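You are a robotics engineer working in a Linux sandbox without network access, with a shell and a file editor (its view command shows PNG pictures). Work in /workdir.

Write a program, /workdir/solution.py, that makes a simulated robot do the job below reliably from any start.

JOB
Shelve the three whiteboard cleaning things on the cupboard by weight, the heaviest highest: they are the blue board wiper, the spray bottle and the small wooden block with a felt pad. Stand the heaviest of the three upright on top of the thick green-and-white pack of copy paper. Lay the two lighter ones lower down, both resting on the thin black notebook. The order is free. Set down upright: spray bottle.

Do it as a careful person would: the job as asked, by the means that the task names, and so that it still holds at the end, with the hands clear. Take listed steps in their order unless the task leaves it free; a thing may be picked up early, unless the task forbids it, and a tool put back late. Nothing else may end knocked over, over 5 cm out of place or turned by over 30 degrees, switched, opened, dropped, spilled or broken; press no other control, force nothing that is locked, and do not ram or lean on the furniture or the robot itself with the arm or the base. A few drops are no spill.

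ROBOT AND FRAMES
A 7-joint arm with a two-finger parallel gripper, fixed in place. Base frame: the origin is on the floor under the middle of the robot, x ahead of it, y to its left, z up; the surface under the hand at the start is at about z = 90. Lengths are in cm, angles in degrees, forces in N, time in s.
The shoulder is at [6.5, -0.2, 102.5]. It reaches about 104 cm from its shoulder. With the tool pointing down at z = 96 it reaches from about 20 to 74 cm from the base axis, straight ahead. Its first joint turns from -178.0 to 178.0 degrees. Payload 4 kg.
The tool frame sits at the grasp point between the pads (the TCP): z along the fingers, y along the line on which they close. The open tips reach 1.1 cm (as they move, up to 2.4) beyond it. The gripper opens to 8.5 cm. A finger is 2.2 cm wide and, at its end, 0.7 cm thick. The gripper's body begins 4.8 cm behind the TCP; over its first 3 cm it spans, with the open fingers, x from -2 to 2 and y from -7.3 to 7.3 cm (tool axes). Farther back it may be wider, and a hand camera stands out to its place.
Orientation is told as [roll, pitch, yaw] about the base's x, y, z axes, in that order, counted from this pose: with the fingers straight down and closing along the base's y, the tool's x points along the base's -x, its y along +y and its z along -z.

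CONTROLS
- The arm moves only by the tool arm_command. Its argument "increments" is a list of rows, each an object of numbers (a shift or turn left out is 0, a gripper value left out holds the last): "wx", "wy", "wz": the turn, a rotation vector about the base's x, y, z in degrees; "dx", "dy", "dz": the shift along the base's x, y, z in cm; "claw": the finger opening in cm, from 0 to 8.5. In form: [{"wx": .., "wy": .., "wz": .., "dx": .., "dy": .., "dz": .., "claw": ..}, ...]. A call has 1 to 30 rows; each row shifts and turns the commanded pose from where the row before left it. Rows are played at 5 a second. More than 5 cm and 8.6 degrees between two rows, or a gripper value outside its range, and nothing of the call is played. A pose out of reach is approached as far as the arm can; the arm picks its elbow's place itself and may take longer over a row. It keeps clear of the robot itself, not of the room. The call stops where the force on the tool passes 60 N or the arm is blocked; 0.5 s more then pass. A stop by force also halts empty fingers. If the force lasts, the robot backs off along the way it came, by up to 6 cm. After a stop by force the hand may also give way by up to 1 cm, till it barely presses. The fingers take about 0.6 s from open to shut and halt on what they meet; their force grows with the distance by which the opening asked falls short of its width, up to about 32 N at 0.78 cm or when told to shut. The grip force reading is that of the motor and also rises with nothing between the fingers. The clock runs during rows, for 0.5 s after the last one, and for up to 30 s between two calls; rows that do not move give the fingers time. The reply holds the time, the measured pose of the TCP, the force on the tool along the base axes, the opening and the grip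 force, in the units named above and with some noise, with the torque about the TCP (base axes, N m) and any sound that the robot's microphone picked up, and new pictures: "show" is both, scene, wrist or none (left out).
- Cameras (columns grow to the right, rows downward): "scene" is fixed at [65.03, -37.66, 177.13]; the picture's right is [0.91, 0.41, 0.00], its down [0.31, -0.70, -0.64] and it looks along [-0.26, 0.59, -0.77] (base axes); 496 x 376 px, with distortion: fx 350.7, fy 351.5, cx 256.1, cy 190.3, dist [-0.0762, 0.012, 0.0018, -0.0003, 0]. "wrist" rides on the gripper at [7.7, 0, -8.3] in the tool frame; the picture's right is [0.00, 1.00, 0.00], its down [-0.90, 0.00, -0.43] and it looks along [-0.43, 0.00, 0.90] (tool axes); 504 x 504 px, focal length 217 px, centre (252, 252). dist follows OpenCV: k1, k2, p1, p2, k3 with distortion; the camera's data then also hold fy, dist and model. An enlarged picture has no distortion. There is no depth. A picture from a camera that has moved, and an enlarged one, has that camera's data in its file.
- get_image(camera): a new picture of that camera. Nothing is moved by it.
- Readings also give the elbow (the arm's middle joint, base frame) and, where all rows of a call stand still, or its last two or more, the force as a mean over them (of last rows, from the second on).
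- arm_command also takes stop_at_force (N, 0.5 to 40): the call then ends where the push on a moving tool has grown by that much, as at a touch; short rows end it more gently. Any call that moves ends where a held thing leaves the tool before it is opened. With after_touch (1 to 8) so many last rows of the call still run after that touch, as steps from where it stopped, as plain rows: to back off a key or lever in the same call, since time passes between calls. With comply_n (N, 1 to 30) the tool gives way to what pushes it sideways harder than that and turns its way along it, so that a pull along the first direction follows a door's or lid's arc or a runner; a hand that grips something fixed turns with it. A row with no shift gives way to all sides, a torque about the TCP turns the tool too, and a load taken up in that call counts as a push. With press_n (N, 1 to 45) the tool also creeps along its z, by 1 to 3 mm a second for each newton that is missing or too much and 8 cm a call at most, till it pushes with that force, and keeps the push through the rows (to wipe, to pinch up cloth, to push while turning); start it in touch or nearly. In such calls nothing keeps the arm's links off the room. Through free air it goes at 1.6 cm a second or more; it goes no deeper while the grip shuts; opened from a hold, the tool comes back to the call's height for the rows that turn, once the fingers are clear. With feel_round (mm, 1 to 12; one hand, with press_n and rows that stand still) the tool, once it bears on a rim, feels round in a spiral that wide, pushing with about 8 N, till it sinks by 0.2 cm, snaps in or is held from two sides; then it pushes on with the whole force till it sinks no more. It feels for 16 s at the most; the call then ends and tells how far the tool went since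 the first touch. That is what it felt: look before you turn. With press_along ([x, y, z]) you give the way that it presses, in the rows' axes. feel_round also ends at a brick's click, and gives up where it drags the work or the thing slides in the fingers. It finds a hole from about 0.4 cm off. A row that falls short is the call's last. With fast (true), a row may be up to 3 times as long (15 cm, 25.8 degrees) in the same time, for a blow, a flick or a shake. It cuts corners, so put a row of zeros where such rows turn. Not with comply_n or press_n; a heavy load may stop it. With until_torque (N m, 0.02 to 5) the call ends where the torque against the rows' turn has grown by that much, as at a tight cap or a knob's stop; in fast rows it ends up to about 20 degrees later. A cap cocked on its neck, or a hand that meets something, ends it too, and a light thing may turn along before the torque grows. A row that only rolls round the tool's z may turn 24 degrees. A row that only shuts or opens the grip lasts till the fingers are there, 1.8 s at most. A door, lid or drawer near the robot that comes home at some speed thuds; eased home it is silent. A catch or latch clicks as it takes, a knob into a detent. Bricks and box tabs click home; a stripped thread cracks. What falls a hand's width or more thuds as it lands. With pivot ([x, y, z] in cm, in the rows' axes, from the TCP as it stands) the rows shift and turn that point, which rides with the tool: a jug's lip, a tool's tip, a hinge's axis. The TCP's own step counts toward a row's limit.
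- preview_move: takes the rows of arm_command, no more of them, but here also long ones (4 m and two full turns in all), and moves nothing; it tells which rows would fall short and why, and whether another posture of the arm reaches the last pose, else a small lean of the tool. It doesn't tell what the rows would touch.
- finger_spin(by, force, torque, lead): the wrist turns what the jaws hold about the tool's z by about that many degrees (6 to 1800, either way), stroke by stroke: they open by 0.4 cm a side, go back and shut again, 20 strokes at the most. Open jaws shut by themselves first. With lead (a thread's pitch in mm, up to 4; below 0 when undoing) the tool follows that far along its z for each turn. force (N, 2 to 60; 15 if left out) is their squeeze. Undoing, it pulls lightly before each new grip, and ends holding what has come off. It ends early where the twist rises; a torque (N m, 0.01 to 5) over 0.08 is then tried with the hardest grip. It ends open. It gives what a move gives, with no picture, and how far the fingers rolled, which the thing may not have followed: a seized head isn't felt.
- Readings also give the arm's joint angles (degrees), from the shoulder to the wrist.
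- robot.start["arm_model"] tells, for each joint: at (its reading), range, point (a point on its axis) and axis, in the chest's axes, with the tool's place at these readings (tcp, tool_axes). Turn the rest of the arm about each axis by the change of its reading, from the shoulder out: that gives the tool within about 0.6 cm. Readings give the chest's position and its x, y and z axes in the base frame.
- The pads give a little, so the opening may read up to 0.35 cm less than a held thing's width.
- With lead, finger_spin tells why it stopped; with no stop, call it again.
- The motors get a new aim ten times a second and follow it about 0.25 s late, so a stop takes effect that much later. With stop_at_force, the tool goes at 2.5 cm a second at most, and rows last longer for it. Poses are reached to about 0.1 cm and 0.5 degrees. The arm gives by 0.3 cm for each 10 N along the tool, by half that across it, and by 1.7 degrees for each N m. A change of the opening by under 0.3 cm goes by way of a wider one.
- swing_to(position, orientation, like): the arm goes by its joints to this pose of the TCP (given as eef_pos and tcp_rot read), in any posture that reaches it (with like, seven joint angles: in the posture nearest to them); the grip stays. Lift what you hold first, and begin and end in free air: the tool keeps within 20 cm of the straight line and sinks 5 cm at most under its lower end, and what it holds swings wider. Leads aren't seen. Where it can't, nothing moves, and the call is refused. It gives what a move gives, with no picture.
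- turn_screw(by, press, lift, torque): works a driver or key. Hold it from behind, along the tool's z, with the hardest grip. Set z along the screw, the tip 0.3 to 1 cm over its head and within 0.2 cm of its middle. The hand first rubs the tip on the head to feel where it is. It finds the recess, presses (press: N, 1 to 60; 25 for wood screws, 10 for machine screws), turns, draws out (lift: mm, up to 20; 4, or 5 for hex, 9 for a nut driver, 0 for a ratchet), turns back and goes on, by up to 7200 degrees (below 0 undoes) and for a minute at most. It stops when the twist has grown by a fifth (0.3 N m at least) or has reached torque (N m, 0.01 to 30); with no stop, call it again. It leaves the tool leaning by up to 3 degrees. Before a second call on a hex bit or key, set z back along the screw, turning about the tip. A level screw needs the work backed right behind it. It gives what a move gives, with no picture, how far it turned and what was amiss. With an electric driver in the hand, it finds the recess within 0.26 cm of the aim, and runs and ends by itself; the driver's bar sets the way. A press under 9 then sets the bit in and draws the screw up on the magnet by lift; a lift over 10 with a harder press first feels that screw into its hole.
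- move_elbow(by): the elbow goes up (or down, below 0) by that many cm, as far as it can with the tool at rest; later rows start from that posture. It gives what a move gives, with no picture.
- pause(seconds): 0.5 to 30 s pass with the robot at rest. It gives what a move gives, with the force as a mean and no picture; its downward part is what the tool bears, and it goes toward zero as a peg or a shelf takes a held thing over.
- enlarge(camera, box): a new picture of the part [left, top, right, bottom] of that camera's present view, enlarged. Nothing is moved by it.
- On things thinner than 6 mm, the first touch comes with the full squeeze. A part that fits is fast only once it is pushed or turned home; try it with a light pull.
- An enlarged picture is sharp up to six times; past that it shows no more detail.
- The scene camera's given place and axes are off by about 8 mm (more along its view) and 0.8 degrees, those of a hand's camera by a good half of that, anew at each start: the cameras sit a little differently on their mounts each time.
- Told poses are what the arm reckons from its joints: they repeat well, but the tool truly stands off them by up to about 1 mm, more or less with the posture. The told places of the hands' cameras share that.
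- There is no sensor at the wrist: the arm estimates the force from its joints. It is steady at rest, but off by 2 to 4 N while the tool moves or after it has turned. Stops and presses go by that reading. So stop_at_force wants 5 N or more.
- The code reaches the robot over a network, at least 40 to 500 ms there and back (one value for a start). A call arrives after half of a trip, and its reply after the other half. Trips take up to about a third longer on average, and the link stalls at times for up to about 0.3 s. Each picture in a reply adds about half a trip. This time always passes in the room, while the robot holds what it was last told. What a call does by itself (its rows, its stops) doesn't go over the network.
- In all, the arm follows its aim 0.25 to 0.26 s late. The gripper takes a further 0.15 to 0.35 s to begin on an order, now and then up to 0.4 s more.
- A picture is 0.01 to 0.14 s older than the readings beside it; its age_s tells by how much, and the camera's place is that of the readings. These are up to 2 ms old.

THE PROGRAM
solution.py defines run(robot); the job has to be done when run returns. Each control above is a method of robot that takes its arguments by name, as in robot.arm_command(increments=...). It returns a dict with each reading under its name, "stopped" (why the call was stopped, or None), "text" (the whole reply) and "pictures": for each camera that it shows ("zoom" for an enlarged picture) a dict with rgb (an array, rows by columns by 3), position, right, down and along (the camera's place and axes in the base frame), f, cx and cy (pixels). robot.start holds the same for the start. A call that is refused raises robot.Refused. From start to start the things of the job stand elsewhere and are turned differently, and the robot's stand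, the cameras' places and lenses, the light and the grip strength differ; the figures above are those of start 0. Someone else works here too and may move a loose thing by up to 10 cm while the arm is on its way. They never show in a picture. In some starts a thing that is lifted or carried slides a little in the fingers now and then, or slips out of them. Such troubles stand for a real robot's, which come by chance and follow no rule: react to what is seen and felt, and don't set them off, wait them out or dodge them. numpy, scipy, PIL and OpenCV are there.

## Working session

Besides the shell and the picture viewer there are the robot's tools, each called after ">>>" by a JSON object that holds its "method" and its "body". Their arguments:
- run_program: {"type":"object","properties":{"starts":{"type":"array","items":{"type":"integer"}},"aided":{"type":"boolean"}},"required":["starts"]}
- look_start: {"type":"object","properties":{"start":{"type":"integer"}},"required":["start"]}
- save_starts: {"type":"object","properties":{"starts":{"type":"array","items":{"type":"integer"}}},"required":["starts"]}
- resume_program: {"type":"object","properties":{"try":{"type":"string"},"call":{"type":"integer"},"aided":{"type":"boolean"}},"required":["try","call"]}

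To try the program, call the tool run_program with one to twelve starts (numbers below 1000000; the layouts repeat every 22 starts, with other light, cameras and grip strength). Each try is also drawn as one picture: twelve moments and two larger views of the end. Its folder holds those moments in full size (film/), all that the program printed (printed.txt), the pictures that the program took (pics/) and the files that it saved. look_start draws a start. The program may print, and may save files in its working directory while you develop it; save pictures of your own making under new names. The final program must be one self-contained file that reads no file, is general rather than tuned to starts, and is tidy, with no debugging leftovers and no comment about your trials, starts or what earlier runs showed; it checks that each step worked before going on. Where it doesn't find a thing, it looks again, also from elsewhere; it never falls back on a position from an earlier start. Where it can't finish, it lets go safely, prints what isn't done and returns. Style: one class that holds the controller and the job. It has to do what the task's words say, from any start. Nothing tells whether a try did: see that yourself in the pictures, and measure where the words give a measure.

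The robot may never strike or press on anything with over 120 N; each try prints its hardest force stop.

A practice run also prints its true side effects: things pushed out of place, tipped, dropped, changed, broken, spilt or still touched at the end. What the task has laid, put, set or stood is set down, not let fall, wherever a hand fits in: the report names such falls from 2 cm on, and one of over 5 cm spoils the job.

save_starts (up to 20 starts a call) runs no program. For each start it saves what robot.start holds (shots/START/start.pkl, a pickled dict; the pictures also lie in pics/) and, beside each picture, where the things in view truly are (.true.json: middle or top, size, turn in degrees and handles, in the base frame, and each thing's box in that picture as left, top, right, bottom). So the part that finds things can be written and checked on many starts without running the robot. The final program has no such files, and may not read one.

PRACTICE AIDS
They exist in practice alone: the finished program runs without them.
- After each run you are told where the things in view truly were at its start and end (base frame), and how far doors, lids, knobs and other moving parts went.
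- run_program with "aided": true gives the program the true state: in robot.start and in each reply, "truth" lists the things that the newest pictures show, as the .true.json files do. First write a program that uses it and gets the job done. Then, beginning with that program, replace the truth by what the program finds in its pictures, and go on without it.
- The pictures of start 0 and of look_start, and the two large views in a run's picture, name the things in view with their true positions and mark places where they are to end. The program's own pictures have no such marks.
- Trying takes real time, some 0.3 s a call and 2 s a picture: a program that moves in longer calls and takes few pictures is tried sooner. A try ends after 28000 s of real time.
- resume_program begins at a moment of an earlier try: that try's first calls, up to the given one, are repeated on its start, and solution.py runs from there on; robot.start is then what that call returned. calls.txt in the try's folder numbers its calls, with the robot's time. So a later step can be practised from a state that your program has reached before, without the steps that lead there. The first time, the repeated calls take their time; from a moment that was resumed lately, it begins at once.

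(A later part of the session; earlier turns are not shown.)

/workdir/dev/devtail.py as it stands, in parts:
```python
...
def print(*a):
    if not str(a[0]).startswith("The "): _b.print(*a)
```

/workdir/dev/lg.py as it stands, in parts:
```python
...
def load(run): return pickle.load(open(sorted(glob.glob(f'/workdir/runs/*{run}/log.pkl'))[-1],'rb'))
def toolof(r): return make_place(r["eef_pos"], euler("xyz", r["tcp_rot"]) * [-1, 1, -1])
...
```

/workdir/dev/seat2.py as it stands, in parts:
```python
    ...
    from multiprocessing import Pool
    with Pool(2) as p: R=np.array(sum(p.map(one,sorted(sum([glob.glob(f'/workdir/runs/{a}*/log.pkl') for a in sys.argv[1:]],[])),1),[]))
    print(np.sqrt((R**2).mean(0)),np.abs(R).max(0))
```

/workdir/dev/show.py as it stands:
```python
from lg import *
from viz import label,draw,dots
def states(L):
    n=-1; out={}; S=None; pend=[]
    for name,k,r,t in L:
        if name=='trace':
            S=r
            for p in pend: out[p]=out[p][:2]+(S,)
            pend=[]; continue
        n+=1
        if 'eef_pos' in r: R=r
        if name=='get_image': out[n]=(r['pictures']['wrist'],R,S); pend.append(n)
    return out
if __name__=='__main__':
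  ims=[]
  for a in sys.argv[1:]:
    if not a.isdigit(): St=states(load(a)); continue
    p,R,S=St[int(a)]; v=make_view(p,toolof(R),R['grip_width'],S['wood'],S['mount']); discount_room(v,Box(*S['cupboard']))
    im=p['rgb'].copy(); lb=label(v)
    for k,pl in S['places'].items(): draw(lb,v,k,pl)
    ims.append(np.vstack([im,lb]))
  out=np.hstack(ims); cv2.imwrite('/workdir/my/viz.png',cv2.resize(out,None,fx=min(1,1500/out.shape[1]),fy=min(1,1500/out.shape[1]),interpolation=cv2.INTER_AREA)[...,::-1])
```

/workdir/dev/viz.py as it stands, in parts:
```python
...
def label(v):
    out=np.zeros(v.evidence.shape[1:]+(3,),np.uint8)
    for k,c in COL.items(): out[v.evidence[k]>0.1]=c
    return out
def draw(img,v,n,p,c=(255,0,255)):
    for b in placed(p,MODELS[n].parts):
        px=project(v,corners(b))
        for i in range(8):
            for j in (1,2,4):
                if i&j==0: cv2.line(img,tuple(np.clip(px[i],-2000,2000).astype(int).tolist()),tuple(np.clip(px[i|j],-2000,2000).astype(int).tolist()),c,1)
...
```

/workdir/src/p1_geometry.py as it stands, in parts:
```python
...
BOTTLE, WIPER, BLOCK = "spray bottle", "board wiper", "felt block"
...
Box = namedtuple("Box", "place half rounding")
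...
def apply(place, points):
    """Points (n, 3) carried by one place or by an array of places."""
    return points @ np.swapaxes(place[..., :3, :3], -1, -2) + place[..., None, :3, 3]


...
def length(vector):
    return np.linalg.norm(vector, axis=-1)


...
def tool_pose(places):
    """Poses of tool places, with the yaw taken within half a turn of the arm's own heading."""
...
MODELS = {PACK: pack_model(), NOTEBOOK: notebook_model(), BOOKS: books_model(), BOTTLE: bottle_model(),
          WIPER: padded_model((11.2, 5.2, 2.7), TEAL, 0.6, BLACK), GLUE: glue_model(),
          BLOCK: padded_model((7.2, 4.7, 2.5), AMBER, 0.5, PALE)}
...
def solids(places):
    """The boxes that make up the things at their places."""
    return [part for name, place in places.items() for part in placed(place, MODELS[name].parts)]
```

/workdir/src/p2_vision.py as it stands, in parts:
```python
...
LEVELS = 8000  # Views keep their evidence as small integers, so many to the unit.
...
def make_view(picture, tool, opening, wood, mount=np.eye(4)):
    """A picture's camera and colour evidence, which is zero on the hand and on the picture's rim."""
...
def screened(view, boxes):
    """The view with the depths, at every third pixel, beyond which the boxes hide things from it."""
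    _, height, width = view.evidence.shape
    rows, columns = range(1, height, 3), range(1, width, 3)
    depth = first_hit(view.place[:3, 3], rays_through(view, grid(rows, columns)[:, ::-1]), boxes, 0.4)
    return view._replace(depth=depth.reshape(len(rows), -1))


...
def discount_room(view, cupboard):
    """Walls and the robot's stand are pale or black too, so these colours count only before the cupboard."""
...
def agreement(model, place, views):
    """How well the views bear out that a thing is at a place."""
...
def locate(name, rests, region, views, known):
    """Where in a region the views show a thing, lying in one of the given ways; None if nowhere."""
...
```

>>> {"method": "run_program", "body": {"starts": [14,9,21,34,35,30,23,24,38,40], "aided": true}}

```text
start 14: the program ran to its end; ended at 230 s after 123 calls; force stops 0; side effects: none; picture: runs/018_start14/film.png
truly, at the start (base frame, cm): alcohol spray bottle middle [33.1, 48.7, 101.2], turned -132.0 degrees; ream of paper middle [68.7, 16.0, 92.6], turned 146.0 degrees; felt cleaning block middle [18.4, 33.9, 91.2], turned 45.0 degrees; notebook middle [43.4, 32.4, 90.6], turned -34.0 degrees; board wiper middle [7.5, 39.2, 91.3], turned 110.0 degrees; book middle [18.9, 57.9, 101.7], turned -45.0 degrees; glue stick middle [22.8, 41.2, 94.8], turned 45.0 degrees; book middle [16.3, 60.5, 101.7], turned -45.0 degrees; book middle [13.7, 63.1, 101.7], turned -45.0 degrees; alcohol spray bottle trigger middle [35.1, 51.0, 108.0], turned to -0.0 degrees (shut 0.0, open 20.0)
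truly, at the end (base frame, cm): alcohol spray bottle middle [69.8, 16.0, 106.4], turned 177.0 degrees; ream of paper middle [68.7, 16.0, 92.6], turned 146.0 degrees; felt cleaning block middle [18.4, 33.9, 91.2], turned 45.0 degrees; notebook middle [43.4, 32.4, 90.6], turned -34.0 degrees; board wiper middle [7.5, 39.2, 91.3], turned 110.0 degrees; book middle [18.9, 57.9, 101.7], turned -45.0 degrees; book middle [16.3, 60.5, 101.7], turned -45.0 degrees; book middle [13.7, 63.1, 101.7], turned -45.0 degrees; glue stick middle [22.8, 41.2, 94.8], turned 45.0 degrees
truly, parts that move: alcohol spray bottle trigger turns from 0 (shut) to 20 (open) degrees: -0 at the start, -0 to -0 on the way, -0 at the end
Setback: the spray bottle slipped out of the fingers
Setback: the spray bottle slipped out of the fingers
Setback: the spray bottle slipped out of the fingers

start 9: the program ran to its end; ended at 207 s after 92 calls; force stops 0; side effects: none; picture: runs/018_start9/film.png
truly, at the start (base frame, cm): alcohol spray bottle middle [46.4, 58.3, 101.2], turned -147.0 degrees; ream of paper middle [62.4, 15.2, 92.6], turned 121.0 degrees; felt cleaning block middle [22.7, 41.1, 91.2], turned 42.0 degrees; notebook middle [38.7, 34.6, 90.6], turned 141.0 degrees; board wiper middle [27.7, 62.9, 91.3], turned 60.0 degrees; glue stick middle [22.9, 48.3, 94.8], turned 45.0 degrees; book middle [18.9, 65.0, 101.7], turned -45.0 degrees; alcohol spray bottle trigger middle [49.0, 60.0, 108.0], turned to -0.0 degrees (shut 0.0, open 20.0); book middle [16.3, 67.6, 101.7], turned -45.0 degrees; book middle [13.7, 70.2, 101.7], turned -45.0 degrees
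truly, at the end (base frame, cm): alcohol spray bottle middle [62.7, 15.4, 106.4], turned -155.0 degrees; ream of paper middle [62.4, 15.2, 92.6], turned 121.0 degrees; felt cleaning block middle [22.7, 41.1, 91.2], turned 42.0 degrees; notebook middle [38.6, 34.5, 90.6], turned 141.0 degrees; board wiper middle [27.7, 62.9, 91.3], turned 60.0 degrees; glue stick middle [22.9, 48.3, 94.8], turned 45.0 degrees; book middle [18.9, 65.0, 101.7], turned -45.0 degrees; book middle [16.3, 67.6, 101.7], turned -45.0 degrees; book middle [13.7, 70.2, 101.7], turned -45.0 degrees
truly, parts that move: alcohol spray bottle trigger turns from 0 (shut) to 20 (open) degrees: -0 at the start, -0 to -0 on the way, -0 at the end
Setback: TIPPED toward 225

start 21: the program ran to its end; ended at 569 s after 258 calls; force stops 0; side effects: none; picture: runs/018_start21/film.png
truly, at the start (base frame, cm): alcohol spray bottle middle [22.3, 52.9, 101.2], turned -56.0 degrees; ream of paper middle [61.9, 14.6, 92.6], turned -44.0 degrees; felt cleaning block middle [12.7, 35.8, 91.2], turned 128.0 degrees; notebook middle [33.7, 29.6, 90.6], turned -33.0 degrees; board wiper middle [-0.3, 52.0, 91.3], turned -163.0 degrees; glue stick middle [19.3, 44.8, 94.8], turned 45.0 degrees; alcohol spray bottle trigger middle [20.6, 55.4, 108.0], turned to -0.0 degrees (shut 0.0, open 20.0)
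truly, at the end (base frame, cm): alcohol spray bottle middle [62.5, 12.7, 106.4], turned 178.0 degrees; ream of paper middle [61.9, 14.6, 92.6], turned -44.0 degrees; felt cleaning block middle [12.7, 35.8, 91.2], turned 128.0 degrees; notebook middle [33.7, 29.6, 90.6], turned -33.0 degrees; board wiper middle [-0.3, 52.0, 91.3], turned -163.0 degrees; book middle [15.4, 61.4, 101.7], turned -45.0 degrees; glue stick middle [19.3, 44.8, 94.8], turned 45.0 degrees; book middle [12.7, 64.1, 101.7], turned -45.0 degrees; book middle [10.1, 66.7, 101.7], turned -45.0 degrees
truly, parts that move: alcohol spray bottle trigger turns from 0 (shut) to 20 (open) degrees: -0 at the start, -0 to -0 on the way, -0 at the end
Setback: TIPPED toward 165
Setback: the arm fell short of its aim
Setback: the spray bottle slipped out of the fingers
Setback: the fingers did not close on the spray bottle as expected
Setback: the fingers did not close on the spray bottle as expected
Setback: the spray bottle slipped out of the fingers
Setback: the spray bottle slipped out of the fingers
Setback: the fingers did not close on the spray bottle as expected

start 34: the program ran to its end; ended at 185 s after 87 calls; force stops 0; side effects: none; picture: runs/018_start34/film.png
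truly, at the start (base frame, cm): alcohol spray bottle middle [54.7, 37.2, 101.2], turned -112.0 degrees; ream of paper middle [66.3, 5.3, 92.6], turned 62.0 degrees; felt cleaning block middle [20.9, 38.5, 91.2], turned 72.0 degrees; notebook middle [42.9, 19.6, 90.6], turned -35.0 degrees; board wiper middle [32.4, 52.9, 91.3], turned -123.0 degrees
truly, at the end (base frame, cm): alcohol spray bottle middle [72.2, 14.3, 106.4], turned -48.0 degrees; ream of paper middle [66.2, 5.2, 92.6], turned 62.0 degrees; felt cleaning block middle [20.9, 38.5, 91.2], turned 72.0 degrees; notebook middle [42.7, 19.6, 90.6], turned -35.0 degrees; board wiper middle [32.4, 52.9, 91.3], turned -123.0 degrees; book middle [26.0, 57.9, 101.7], turned -45.0 degrees; book middle [23.3, 60.5, 101.7], turned -45.0 degrees; glue stick middle [29.9, 41.2, 94.8], turned 45.0 degrees; book middle [20.7, 63.1, 101.7], turned -45.0 degrees
truly, parts that move: alcohol spray bottle trigger turns from 0 (shut) to 20 (open) degrees: -0 at the start, -0 to -0 on the way, -0 at the end
Setback: TIPPED toward 180
Setback: the arm fell short of its aim
Setback: stopped in row 4: the arm was blocked (hand on something outside); the commanded pose is now the measured one

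start 35: the program ran to its end; ended at 178 s after 96 calls; force stops 0; side effects: none; picture: runs/018_start35/film.png
truly, at the start (base frame, cm): alcohol spray bottle middle [67.3, 14.5, 101.2], turned -5.0 degrees; ream of paper middle [41.6, -36.5, 92.6], turned 159.0 degrees; felt cleaning block middle [35.3, 20.9, 91.2], turned -15.0 degrees; notebook middle [60.8, -7.4, 90.6], turned 97.0 degrees; board wiper middle [33.2, 35.3, 91.3], turned 45.0 degrees; book middle [54.3, 27.6, 101.7], turned -90.0 degrees; glue stick middle [45.3, 13.0, 94.8], turned 0.0 degrees; alcohol spray bottle trigger middle [64.2, 14.7, 108.0], turned to -0.0 degrees (shut 0.0, open 20.0); book middle [54.3, 31.3, 101.7], turned -90.0 degrees; book middle [54.3, 35.0, 101.7], turned -90.0 degrees
truly, at the end (base frame, cm): alcohol spray bottle middle [41.8, -35.9, 106.4], turned -79.0 degrees; ream of paper middle [41.6, -36.5, 92.6], turned 159.0 degrees; felt cleaning block middle [35.3, 20.9, 91.2], turned -15.0 degrees; notebook middle [60.8, -7.4, 90.6], turned 97.0 degrees; board wiper middle [33.2, 35.3, 91.3], turned 45.0 degrees; book middle [54.3, 27.6, 101.7], turned -90.0 degrees; book middle [54.3, 31.3, 101.7], turned -90.0 degrees; book middle [54.3, 35.0, 101.7], turned -90.0 degrees; glue stick middle [45.3, 13.0, 94.8], turned 0.0 degrees
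truly, parts that move: alcohol spray bottle trigger turns from 0 (shut) to 20 (open) degrees: -0 at the start, -0 to -0 on the way, -0 at the end
Setback: TIPPED toward 75

start 30: the program ran to its end; ended at 265 s after 117 calls; force stops 0; side effects: none; picture: runs/018_start30/film.png
truly, at the start (base frame, cm): alcohol spray bottle middle [36.0, 50.8, 101.2], turned -158.0 degrees; ream of paper middle [63.9, 9.4, 92.6], turned 126.0 degrees; felt cleaning block middle [27.5, 33.3, 91.2], turned -139.0 degrees; notebook middle [47.7, 40.5, 90.6], turned -34.0 degrees; board wiper middle [14.6, 50.4, 91.3], turned 149.0 degrees; glue stick middle [29.9, 41.2, 94.8], turned 45.0 degrees; alcohol spray bottle trigger middle [38.8, 52.0, 108.0], turned to -0.0 degrees (shut 0.0, open 20.0); book middle [26.0, 57.9, 101.7], turned -45.0 degrees; book middle [23.3, 60.5, 101.7], turned -45.0 degrees; book middle [20.7, 63.1, 101.7], turned -45.0 degrees
truly, at the end (base frame, cm): alcohol spray bottle middle [64.9, 9.1, 106.4], turned -131.0 degrees; ream of paper middle [63.9, 9.4, 92.6], turned 126.0 degrees; felt cleaning block middle [27.5, 33.3, 91.2], turned -139.0 degrees; notebook middle [48.2, 40.2, 90.6], turned -35.0 degrees; board wiper middle [14.6, 50.4, 91.3], turned 149.0 degrees; book middle [26.0, 57.9, 101.7], turned -45.0 degrees; book middle [23.3, 60.5, 101.7], turned -45.0 degrees; book middle [20.7, 63.1, 101.7], turned -45.0 degrees; glue stick middle [29.9, 41.2, 94.8], turned 45.0 degrees
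truly, parts that move: alcohol spray bottle trigger turns from 0 (shut) to 20 (open) degrees: -0 at the start, -0 to -0 on the way, -0 at the end
Setback: TIPPED toward 315
Setback: the spray bottle slipped out of the fingers

start 23: the program ran to its end; ended at 361 s after 160 calls; force stops 0; side effects: spray tipped; picture: runs/018_start23/film.png
truly, at the start (base frame, cm): alcohol spray bottle middle [39.5, 54.9, 101.2], turned -107.0 degrees; ream of paper middle [67.5, 22.7, 92.6], turned -32.0 degrees; felt cleaning block middle [20.1, 56.7, 91.2], turned -158.0 degrees; notebook middle [32.9, 34.3, 90.6], turned -27.0 degrees; board wiper middle [3.6, 51.4, 91.3], turned 161.0 degrees; glue stick middle [22.9, 48.3, 94.8], turned 45.0 degrees; book middle [18.9, 65.0, 101.7], turned -45.0 degrees; book middle [16.3, 67.6, 101.7], turned -45.0 degrees; book middle [13.7, 70.2, 101.7], turned -45.0 degrees; alcohol spray bottle trigger middle [40.4, 57.8, 108.0], turned to -0.0 degrees (shut 0.0, open 20.0)
truly, at the end (base frame, cm): alcohol spray bottle middle [58.2, 43.4, 94.4], turned -120.0 degrees; ream of paper middle [67.5, 22.7, 92.6], turned -32.0 degrees; felt cleaning block middle [20.1, 56.7, 91.2], turned -158.0 degrees; notebook middle [32.9, 34.3, 90.6], turned -27.0 degrees; board wiper middle [3.6, 51.4, 91.3], turned 161.0 degrees; alcohol spray bottle trigger middle [65.6, 43.0, 94.8], turned to -0.0 degrees (shut 0.0, open 20.0)
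truly, parts that move: alcohol spray bottle trigger turns from 0 (shut) to 20 (open) degrees: -0 at the start, -0 to -0 on the way, -0 at the end
Setback: TIPPED toward 285
Setback: the way to the spray bottle is not clear
Setback: the fingers did not close on the spray bottle as expected
Setback: the arm fell short of its aim
Setback: the arm fell short of its aim
Setback: no grip on the spray bottle was found
Setback: no grip on the spray bottle was found
Setback: no grip on the spray bottle was found
Setback: no grip on the spray bottle was found
Setback: no grip on the spray bottle was found
Setback: no grip on the spray bottle was found
Not done: the spray bottle is not known to be on the pack of copy paper.

start 24: the program ran to its end; ended at 186 s after 100 calls; force stops 0; side effects: none; picture: runs/018_start24/film.png
truly, at the start (base frame, cm): alcohol spray bottle middle [37.3, 61.7, 101.2], turned -173.0 degrees; ream of paper middle [57.3, 16.5, 92.6], turned 36.0 degrees; felt cleaning block middle [23.6, 55.8, 91.2], turned -45.0 degrees; notebook middle [41.1, 38.5, 90.6], turned -148.0 degrees; board wiper middle [7.6, 46.7, 91.3], turned -144.0 degrees; glue stick middle [22.9, 48.3, 94.8], turned 45.0 degrees; book middle [18.9, 65.0, 101.7], turned -45.0 degrees; book middle [16.3, 67.6, 101.7], turned -45.0 degrees; book middle [13.7, 70.2, 101.7], turned -45.0 degrees; alcohol spray bottle trigger middle [40.3, 62.1, 108.0], turned to -0.0 degrees (shut 0.0, open 20.0)
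truly, at the end (base frame, cm): alcohol spray bottle middle [57.1, 16.3, 106.4], turned -178.0 degrees; ream of paper middle [57.4, 16.5, 92.6], turned 36.0 degrees; felt cleaning block middle [23.6, 55.8, 91.2], turned -45.0 degrees; notebook middle [41.1, 38.5, 90.6], turned -148.0 degrees; board wiper middle [7.6, 46.7, 91.3], turned -144.0 degrees; glue stick middle [22.9, 48.3, 94.8], turned 45.0 degrees; book middle [18.9, 65.0, 101.7], turned -45.0 degrees; book middle [16.3, 67.6, 101.7], turned -45.0 degrees; book middle [13.7, 70.2, 101.7], turned -45.0 degrees
truly, parts that move: alcohol spray bottle trigger turns from 0 (shut) to 20 (open) degrees: -0 at the start, -0 to -0 on the way, -0 at the end
Setback: TIPPED toward 240

start 38: the program ran to its end; ended at 475 s after 218 calls; force stops 0; side effects: spray tipped; spray was dropped, not set down; picture: runs/018_start38/film.png
truly, at the start (base frame, cm): alcohol spray bottle middle [42.8, 59.6, 101.2], turned -147.0 degrees; ream of paper middle [61.2, 6.8, 92.6], turned -104.0 degrees; felt cleaning block middle [18.4, 41.7, 91.2], turned -34.0 degrees; notebook middle [39.3, 34.4, 90.6], turned 150.0 degrees; board wiper middle [6.4, 53.7, 91.3], turned -88.0 degrees; glue stick middle [26.4, 44.8, 94.8], turned 45.0 degrees
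truly, at the end (base frame, cm): alcohol spray bottle middle [56.3, 36.2, 92.4], turned -151.0 degrees; ream of paper middle [61.2, 6.8, 92.6], turned -104.0 degrees; felt cleaning block middle [18.4, 41.7, 91.2], turned -34.0 degrees; notebook middle [39.3, 34.3, 90.6], turned 150.0 degrees; board wiper middle [6.4, 53.7, 91.3], turned -88.0 degrees; book middle [22.4, 61.4, 101.7], turned -45.0 degrees; glue stick middle [26.4, 44.8, 94.8], turned 45.0 degrees; book middle [19.8, 64.1, 101.7], turned -45.0 degrees; book middle [17.2, 66.7, 101.7], turned -45.0 degrees
truly, parts that move: alcohol spray bottle trigger turns from 0 (shut) to 20 (open) degrees: -0 at the start, -0 to -0 on the way, -0 at the end
Setback: TIPPED toward 120
Setback: the fingers did not close on the spray bottle as expected
Setback: not seen: spray bottle
Setback: the spray bottle slipped out of the fingers
Setback: the fingers did not close on the spray bottle as expected
Setback: the fingers did not close on the spray bottle as expected
Setback: not seen: spray bottle
Setback: the fingers did not close on the spray bottle as expected
Setback: not seen: spray bottle
Setback: the spray bottle slipped out of the fingers
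Not done: the spray bottle is not known to be on the pack of copy paper.

start 40: the program ran to its end; ended at 256 s after 135 calls; force stops 0; side effects: none; picture: runs/018_start40/film.png
truly, at the start (base frame, cm): alcohol spray bottle middle [53.4, 41.9, 101.2], turned -168.0 degrees; ream of paper middle [62.2, 6.7, 92.6], turned -39.0 degrees; felt cleaning block middle [31.2, 43.2, 91.2], turned -161.0 degrees; notebook middle [41.2, 25.7, 90.6], turned -35.0 degrees; board wiper middle [16.9, 41.1, 91.3], turned 150.0 degrees; glue stick middle [26.4, 37.7, 94.8], turned 45.0 degrees; book middle [22.4, 54.4, 101.7], turned -45.0 degrees; book middle [19.8, 57.0, 101.7], turned -45.0 degrees; book middle [17.2, 59.6, 101.7], turned -45.0 degrees; alcohol spray bottle trigger middle [56.4, 42.6, 108.0], turned to -0.0 degrees (shut 0.0, open 20.0)
truly, at the end (base frame, cm): alcohol spray bottle middle [62.5, 6.6, 106.4], turned 155.0 degrees; ream of paper middle [62.2, 6.7, 92.6], turned -39.0 degrees; felt cleaning block middle [31.2, 43.2, 91.2], turned -161.0 degrees; notebook middle [41.2, 25.7, 90.6], turned -35.0 degrees; board wiper middle [16.9, 41.1, 91.3], turned 150.0 degrees; book middle [22.4, 54.4, 101.7], turned -45.0 degrees; book middle [19.8, 57.0, 101.7], turned -45.0 degrees; book middle [17.2, 59.6, 101.7], turned -45.0 degrees; glue stick middle [26.4, 37.7, 94.8], turned 45.0 degrees
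truly, parts that move: alcohol spray bottle trigger turns from 0 (shut) to 20 (open) degrees: -0 at the start, -0 to -0 on the way, -0 at the end
Setback: TIPPED toward 120
Setback: nothing was felt under the spray bottle
Setback: nothing was felt under the spray bottle
```

```bash
cd /workdir/dev && cat > lb.py <<'E'
"lying-bottle estimates against truth"
from lg import *
def true_bottle(things):
    b=[x for x in things if x['name']=='alcohol spray bottle']; return b[0] if b else None
for run in sys.argv[1:]:
    L=load(run); n=-1; print(run); B=None; S=None; tg=None
    def desc(p):
        return 'est mid %s tilt %.0f xz %.2f trig %s | true %s tilt %s trig %s'%((p@MODELS[BOTTLE].hull.place)[:3,3].round(1),np.degrees(np.arccos(p[2,2].clip(-1,1))),p[2,0],apply(p,np.array([[4.0,0,18]]))[0].round(1),B['centre'],B['tilt'],tg)
    for name,k,r,t in L:
        if name=='trace':
            S=r
            if k[0]=='find' and k[1]==BOTTLE and n>12: print(' ',n,'find',None if k[2] is None else desc(k[2]))
            continue
        n+=1
        if name=='arm_command' and k['increments'][0].get('claw')==0 and n>30: print(' ',n,'SHUT w',r['grip_width'],tool_pose(toolof(r)).round(0),desc(S['places'][BOTTLE]))
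        if r.get('stopped') and 'as was asked' not in r['stopped']: print(' ',n,r['stopped'][:60])
        B=true_bottle(r.get('truth',[])) or B
        for x in r.get('truth',[]):
            if 'trigger' in x['name']: tg=x['centre']
print(B)
E
python3 lb.py 018_start21 018_start38 018_start23
```

```text
018_start21
  40 find est mid [36.5 36.3 93.4] tilt 92 xz -0.11 trig [32.6 42.6 92.8] | true [36.5, 36.6, 93.5] tilt 95 trig [32.6, 43.0, 92.8]
  54 SHUT w 2.99 [ 32.  37.  95. 149. -27. -15.] est mid [36.6 36.3 93.7] tilt 95 xz -0.06 trig [32.6 42.6 92.9] | true [36.5, 36.6, 93.5] tilt 95 trig [32.6, 43.0, 92.8]
  63 stopped in row 1: the held thing left the tool; the commande
  74 find est mid [38.7 36.  93.4] tilt 94 xz 0.01 trig [35.6 42.8 93.1] | true [38.7, 36.3, 93.6] tilt 95 trig [35.5, 43.1, 93.1]
  88 SHUT w 3.61 [ 35.  37.  96. -36.  21.   6.] est mid [39.3 35.2 94.8] tilt 96 xz 0.01 trig [36.  41.8 94.1] | true [38.7, 36.3, 93.6] tilt 95 trig [35.5, 43.1, 93.1]
  101 find est mid [38.6 36.  93.4] tilt 93 xz -0.02 trig [35.5 42.7 93. ] | true [38.6, 36.3, 93.6] tilt 95 trig [35.5, 43.0, 93.1]
  115 SHUT w 0.92 [ 35.  37.  97. -36.  18.   7.] est mid [39.3 35.  95. ] tilt 97 xz -0.06 trig [35.9 41.6 94.1] | true [38.6, 36.3, 93.6] tilt 95 trig [35.5, 43.0, 93.1]
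  126 find est mid [39.3 36.3 93.3] tilt 93 xz -0.05 trig [36.1 43.  92.8] | true [39.3, 36.5, 93.5] tilt 95 trig [36.2, 43.2, 92.8]
  140 SHUT w 2.99 [ 36.  37.  96. -36.  13.   7.] est mid [40.  35.3 95. ] tilt 96 xz -0.12 trig [36.6 41.8 93.8] | true [39.3, 36.5, 93.5] tilt 95 trig [36.2, 43.2, 92.8]
  141 stopped in row 2: the held thing left the tool; the commande
  152 find est mid [39.9 36.1 93.6] tilt 91 xz -0.14 trig [36.5 42.7 93. ] | true [39.9, 36.4, 93.5] tilt 95 trig [36.7, 43.0, 92.8]
  166 SHUT w 3.52 [ 37.  37.  96. -35.  17.   6.] est mid [40.6 35.3 94.7] tilt 95 xz -0.05 trig [37.1 41.8 93.9] | true [39.9, 36.4, 93.5] tilt 95 trig [36.7, 43.0, 92.8]
  167 stopped in row 2: the held thing left the tool; the commande
  180 find est mid [40.5 36.1 93.4] tilt 93 xz -0.09 trig [37.5 42.8 92.8] | true [40.5, 36.4, 93.5] tilt 95 trig [37.5, 43.2, 92.8]
  194 SHUT w 3.73 [ 37.  37.  96. -37.  17.   6.] est mid [41.2 35.2 94.7] tilt 95 xz -0.05 trig [38.  41.9 93.9] | true [40.5, 36.4, 93.5] tilt 95 trig [37.5, 43.2, 92.8]
  205 find est mid [40.4 36.2 93.2] tilt 94 xz -0.05 trig [37.2 42.9 92.6] | true [40.4, 36.3, 93.5] tilt 95 trig [37.3, 43.1, 92.8]
  219 SHUT w 2.83 [ 37.  38.  95. 142. -15.  -5.] est mid [40.4 36.1 93.8] tilt 94 xz -0.09 trig [37.2 42.7 93. ] | true [40.4, 36.3, 93.5] tilt 95 trig [37.3, 43.1, 92.8]
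018_start38
  40 find est mid [53.6 36.4 93. ] tilt 86 xz -0.11 trig [51.9 43.7 93.1] | true [53.6, 36.7, 92.8] tilt 89 trig [52.0, 44.0, 92.8]
  54 SHUT w 0.0 [ 51.  38.  97. -51.  14.   0.] est mid [54.2 35.5 94.1] tilt 90 xz -0.11 trig [52.3 42.6 93.7] | true [53.6, 36.7, 92.8] tilt 89 trig [52.0, 44.0, 92.8]
  65 find None
  73 find est mid [54.1 36.4 93. ] tilt 88 xz -0.07 trig [52.2 43.6 93. ] | true [54.1, 36.6, 92.8] tilt 89 trig [52.4, 43.9, 92.8]
  87 SHUT w 3.51 [ 51.  38.  95. -50.  13.  -2.] est mid [54.7 35.4 93.7] tilt 88 xz -0.13 trig [52.7 42.6 93.5] | true [54.1, 36.6, 92.8] tilt 89 trig [52.4, 43.9, 92.8]
  88 stopped in row 2: the held thing left the tool; the commande
  89 stopped in row 4: the held thing left the tool; the commande
  100 find est mid [54.5 36.4 92.5] tilt 86 xz -0.10 trig [52.8 43.6 92.7] | true [54.5, 36.4, 92.8] tilt 89 trig [52.8, 43.7, 92.8]
  114 SHUT w 3.75 [ 52.  37.  95. -50.  13.  -2.] est mid [55.1 35.3 93.7] tilt 88 xz -0.12 trig [53.2 42.5 93.5] | true [54.5, 36.4, 92.8] tilt 89 trig [52.8, 43.7, 92.8]
  125 find est mid [54.7 36.4 92.5] tilt 87 xz -0.05 trig [52.9 43.6 92.7] | true [54.6, 36.5, 92.8] tilt 89 trig [52.9, 43.7, 92.8]
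  139 SHUT w 3.6 [ 52.  38.  95. -50.   4.   0.] est mid [55.3 35.4 94. ] tilt 90 xz -0.10 trig [53.4 42.5 93.7] | true [54.6, 36.5, 92.8] tilt 89 trig [52.9, 43.7, 92.8]
  150 find None
  158 find est mid [54.7 36.2 92.9] tilt 87 xz -0.08 trig [53.  43.5 93. ] | true [54.6, 36.5, 92.8] tilt 89 trig [53.0, 43.8, 92.8]
  172 SHUT w 0.0 [ 52.  38.  96. -51.  13.  -0.] est mid [55.3 35.3 93.9] tilt 89 xz -0.14 trig [53.4 42.5 93.5] | true [54.6, 36.5, 92.8] tilt 89 trig [53.0, 43.8, 92.8]
  172 stopped in row 2: the held thing left the tool; the commande
  183 find None
  191 find est mid [55.7 36.2 92.5] tilt 89 xz -0.09 trig [54.7 43.6 92.3] | true [55.6, 36.4, 92.4] tilt 91 trig [54.8, 43.8, 92.2]
  205 SHUT w 3.48 [ 54.  38.  95. -58.   5.  -1.] est mid [56.2 35.3 93.1] tilt 88 xz -0.09 trig [55.2 42.7 93. ] | true [55.6, 36.4, 92.4] tilt 91 trig [54.8, 43.8, 92.2]
  206 stopped in row 2: the held thing left the tool; the commande
  207 stopped in row 3: the held thing left the tool; the commande
  218 find None
018_start23
  35 find est mid [56.3 38.5 94.4] tilt 78 xz -0.39 trig [61.2 32.9 94.5] | true [56.8, 39.6, 95.7] tilt 72 trig [64.0, 39.2, 97.7]
  54 SHUT w 0.0 [ 58.  38. 101. -25.   8.  45.] est mid [55.5 38.4 97.7] tilt 56 xz 0.01 trig [ 58.7  32.9 101.6] | true [56.8, 39.6, 95.7] tilt 72 trig [64.0, 39.2, 97.7]
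  66 find est mid [56.7 39.8 95.7] tilt 68 xz 0.00 trig [63.6 39.5 98.2] | true [56.8, 39.7, 95.7] tilt 72 trig [63.9, 39.5, 97.8]
  80 SHUT w 2.72 [ 59.  36.  99. -23.  19.   0.] est mid [56.9 39.3 96.5] tilt 71 xz -0.00 trig [64.  38.9 98.7] | true [56.8, 39.7, 95.7] tilt 72 trig [63.9, 39.5, 97.8]
  114 find est mid [57.6 42.1 93.8] tilt 83 xz 0.03 trig [62.1 36.2 94.7] | true [58.2, 43.4, 94.4] tilt 80 trig [65.6, 43.0, 94.8]
  122 find est mid [57.5 42.4 93.6] tilt 86 xz 0.09 trig [62.3 36.8 94.4] | true [58.2, 43.4, 94.4] tilt 80 trig [65.6, 43.0, 94.8]
  129 find est mid [57.6 42.4 93.5] tilt 84 xz 0.06 trig [62.3 36.6 94.3] | true [58.2, 43.4, 94.4] tilt 80 trig [65.6, 43.0, 94.8]
  137 find est mid [57.6 42.4 93.6] tilt 87 xz 0.12 trig [62.4 36.8 94.3] | true [58.2, 43.4, 94.4] tilt 80 trig [65.6, 43.0, 94.8]
  145 find est mid [57.5 42.2 93.5] tilt 85 xz 0.05 trig [62.  36.4 94.3] | true [58.2, 43.4, 94.4] tilt 80 trig [65.6, 43.0, 94.8]
  152 find est mid [57.5 42.5 93.5] tilt 85 xz 0.07 trig [62.1 36.8 94.3] | true [58.2, 43.4, 94.4] tilt 80 trig [65.6, 43.0, 94.8]
  160 find est mid [57.6 42.4 93.4] tilt 85 xz 0.10 trig [62.3 36.7 94.3] | true [58.2, 43.4, 94.4] tilt 80 trig [65.6, 43.0, 94.8]
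{'name': 'alcohol spray bottle', 'centre': [58.2, 43.4, 94.4], 'size': [9.9, 5.2, 22.5], 'yaw': -120.0, 'tilt': 80, 'foot_top_z': [88.7, 100.1]}
```

```bash
cd /workdir/dev && cat > lcases.py <<'E'
from lg import *
C=[]
for f in sorted(sum([glob.glob(f'/workdir/runs/{a}*/log.pkl') for a in sys.argv[1:]],[])):
    L=pickle.load(open(f,'rb')); n=-1; shots=[]; B=tg=None; last=None
    for name,k,r,t in L:
        if name=='trace':
            if BOTTLE not in r['lost']: shots=[]
            if k[0]=='find' and k[1]==BOTTLE and n>12 and B['tilt']>30 and len(shots)>2:
                if last is None or k[2] is None or length(np.subtract(last,B['centre']))>0.8:
                    C.append((f.split('/')[3],n,shots[-5:],r,B,tg)); last=B['centre']
            continue
        n+=1
        if 'eef_pos' in r: R=r
        for x in r.get('truth',[]):
            if 'trigger' in x['name']: tg=x['centre']
            elif 'spray' in x['name']: B=x
        if name=='get_image': shots.append((r['pictures']['wrist'],toolof(R),min(8.5,round(R['grip_width'],1))))
pickle.dump(C,open('lcases.pkl','wb')); print(len(C))
E
cat > lfind.py <<'E'
from lg import *
from viz import label,draw,dots
cv2.setNumThreads(1)
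C=pickle.load(open('lcases.pkl','rb'))
def prep(i):
    run,n,shots,S,B,tg=C[i]; cup=Box(*S['cupboard']); known={a:b for a,b in S['places'].items() if a not in S['lost']}
    vs=[make_view(*s,S['wood'],S['mount']) for s in shots]
    for v in vs: discount_room(v,cup)
    return [screened(v,solids(known)) for v in vs],known,cup
def one(i):
    run,n,shots,S,B,tg=C[i]; vs,known,cup=prep(i); t=time.process_time()
    p=locate(BOTTLE,MODELS[BOTTLE].rests,cup,vs,known)
    if p is None: print(i,run,n,len(vs),'NONE',flush=True); return
    print(i,run,n,len(vs),'mid',((p@MODELS[BOTTLE].hull.place)[:3,3]-B['centre']).round(1),'trig',(apply(p,np.array([[4.0,0,18]]))[0]-tg).round(1),'tilt %.0f/%d'%(np.degrees(np.arccos(p[2,2].clip(-1,1))),B['tilt']),np.round([agreement(MODELS[BOTTLE],p,[v]).mean for v in vs],1),'%.0fs'%(time.process_time()-t),flush=True)
    return p
if __name__=='__main__':
    from multiprocessing import Pool
    ids=[int(a) for a in sys.argv[1:]] or range(len(C))
    with Pool(2) as p: R=p.map(one,ids,1)
    if len(ids)<4:
        rows=[]
        for i,p in zip(ids,R):
            vs=prep(i)[0]; ims=[]
            for v,s in list(zip(vs,C[i][2]))[-5:]:
                lb=label(v._replace(evidence=v.evidence/LEVELS))
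                if p is not None: draw(lb,v,BOTTLE,p)
                ims.append(np.vstack([s[0]['rgb'],lb]))
            rows.append(np.hstack(ims+[ims[0]*0]*(5-len(ims))))
        cv2.imwrite('/workdir/my/viz.png',cv2.resize(np.vstack(rows),None,fx=.7,fy=.7,interpolation=cv2.INTER_AREA)[...,::-1])
E
sed -i 's/lb=label(v)$/lb=label(v._replace(evidence=v.evidence\/LEVELS))/' show.py; python3 lcases.py 012 014 015 016 018; python3 lfind.py
```

```text
40
0 012_start12 36 4 mid [ 0.   0.2 -0.3] trig [ 0.1  0.1 -0. ] tilt 92/90 [0.9 0.7 0.7 0.9] 9s
1 012_start12 90 5 mid [ 27.9 -13.   99. ] trig [ 30.6 -30.4  -6.3] tilt 0/95 [ 0.8 -1.  -1.  -0.6  0. ] 11s
2 012_start12 112 5 NONE
3 012_start12 120 5 NONE
4 012_start12 127 5 NONE
5 012_start12 135 5 NONE
6 012_start13 36 4 mid [-0.1  0.1 -0.4] trig [-0.   0.1  0. ] tilt 94/95 [0.8 0.9 0.8 0.8] 9s
7 012_start3 60 5 NONE
8 012_start8 34 4 mid [ 0.1 -0.5 -0.4] trig [ 0.1 -0.5 -0.1] tilt 94/97 [0.8 0.8 0.8 0.7] 9s
9 014_start47 64 5 mid [-0.2 -0.3 -0. ] trig [-0.  -0.2  0. ] tilt 93/95 [0.5 0.8 0.8 0.7 0.8] 10s
10 014_start59 35 4 mid [ 0.2 -0.2 -0.3] trig [ 0.2 -0.2 -0.2] tilt 95/95 [0.8 0.7 0.8 0.8] 9s
11 015_start33 39 5 mid [-0.3 -0.4  0.2] trig [-0.4 -0.3  0.3] tilt 92/90 [0.7 0.7 0.7 0.7 0.8] 10s
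12 015_start59 37 5 mid [ 0.4  0.1 -0.8] trig [ 0.1  0.1 -0.4] tilt 81/85 [0.8 0.8 0.9 0.8 0.8] 11s
13 016_start1 35 4 mid [ 0.2 -0.1 -0.3] trig [ 0.1 -0.2 -0.1] tilt 92/95 [0.8 0.8 0.7 0.8] 9s
14 016_start1 81 5 mid [ 0.3 -0.1 -0.3] trig [ 0.1 -0.1 -0.1] tilt 92/95 [0.7 0.9 0.9 0.8 0.9] 10s
15 016_start1 111 5 mid [ 0.2  0.1 -0.2] trig [ 0.1  0.  -0.4] tilt 95/95 [0.9 0.9 0.8 0.8 0.9] 10s
16 016_start12 37 4 mid [ 0.1 -0.2 -0.1] trig [ 0.1 -0.2 -0.1] tilt 94/95 [0.8 0.7 0.7 0.8] 8s
17 016_start13 37 4 mid [-0.1  0.1 -0.4] trig [-0.1  0.1 -0. ] tilt 93/95 [0.8 0.9 0.7 0.8] 8s
18 016_start14 37 5 mid [ 0.1  0.1 -0.1] trig [ 0.1  0.1 -0.1] tilt 96/95 [0.8 0.7 0.7 0.7 0.7] 12s
19 016_start16 37 5 mid [ 0.3  0.  -0.5] trig [ 0.1 -0.1 -0.3] tilt 91/95 [-0.8  0.8  0.8  0.8  0.8] 11s
20 016_start2 37 4 mid [ 0.1 -0.1 -0. ] trig [ 0.1 -0.1 -0. ] tilt 92/95 [0.9 0.8 0.8 0.8] 10s
21 016_start8 35 4 mid [ 0.2 -0.6 -0.3] trig [ 0.1 -0.5  0. ] tilt 95/98 [0.8 0.8 0.8 0.7] 9s
22 016_start9 40 5 mid [-0.1 -0.   0.3] trig [-0.2  0.1  0.7] tilt 86/90 [0.8 0.8 0.8 0.8 0.8] 12s
23 018_start21 40 5 mid [ 0.  -0.3 -0.1] trig [ 0.  -0.4  0. ] tilt 92/95 [0.8 0.8 0.8 0.8 0.8] 11s
24 018_start21 74 5 mid [-0.  -0.3 -0.2] trig [ 0.1 -0.3 -0. ] tilt 94/95 [0.9 0.8 0.8 0.8 0.8] 14s
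25 018_start21 152 5 mid [-0.  -0.3  0.1] trig [-0.2 -0.3  0.2] tilt 91/95 [0.9 0.8 0.7 0.8 0.8] 14s
26 018_start23 35 4 mid [-0.5 -1.1 -1.3] trig [-2.8 -6.3 -3.2] tilt 78/72 [0.8 0.8 0.8 0.7] 9s
27 018_start23 114 5 mid [-0.6 -1.3 -0.6] trig [-3.5 -6.8 -0.1] tilt 83/80 [0.8 0.8 0.8 0.8 0.7] 12s
28 018_start24 39 5 mid [-0.   0.1  0.1] trig [0.  0.1 0.1] tilt 77/79 [0.9 0.8 0.8 0.8 0.8] 11s
29 018_start30 35 4 mid [-0.   0.  -0.1] trig [-0. -0.  0.] tilt 92/95 [0.9 0.8 0.8 0.9] 9s
30 018_start30 61 5 mid [-0.   0.1 -0. ] trig [-0.  -0.1  0.3] tilt 93/95 [0.9 0.9 0.9 0.8 0.8] 11s
31 018_start34 35 4 mid [-0.3 -0.2  0.1] trig [-0.3 -0.2  0.3] tilt 95/95 [0.8 0.7 0.7 0.8] 11s
32 018_start35 41 5 mid [ 0.1 -0.1 -0.5] trig [ 0.  -0.   0.1] tilt 93/95 [0.7 0.7 0.7 0.7 0.7] 14s
33 018_start38 40 5 mid [-0.  -0.3  0.2] trig [-0.1 -0.3  0.3] tilt 86/89 [0.7 0.8 0.8 0.8 0.8] 16s
35 018_start38 150 5 NONE
34 018_start38 65 5 NONE
36 018_start38 183 5 NONE
37 018_start38 218 5 NONE
38 018_start40 42 5 mid [ 0.2 -0.3 -0.1] trig [ 0.1 -0.4 -0. ] tilt 92/95 [0.8 0.7 0.8 0.7 0.8] 11s
39 018_start9 37 5 mid [-0.2 -0.  -0.2] trig [-0.2 -0.  -0.4] tilt 95/95 [0.  0.7 0.8 0.8 0.7] 11s
```

```bash
cd /workdir/dev && python3 lfind.py 26 34
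```

```text
26 018_start23 35 4 mid [-0.5 -1.1 -1.3] trig [-2.8 -6.3 -3.2] tilt 78/72 [0.8 0.8 0.8 0.7] 11s
34 018_start38 65 5 NONE
```

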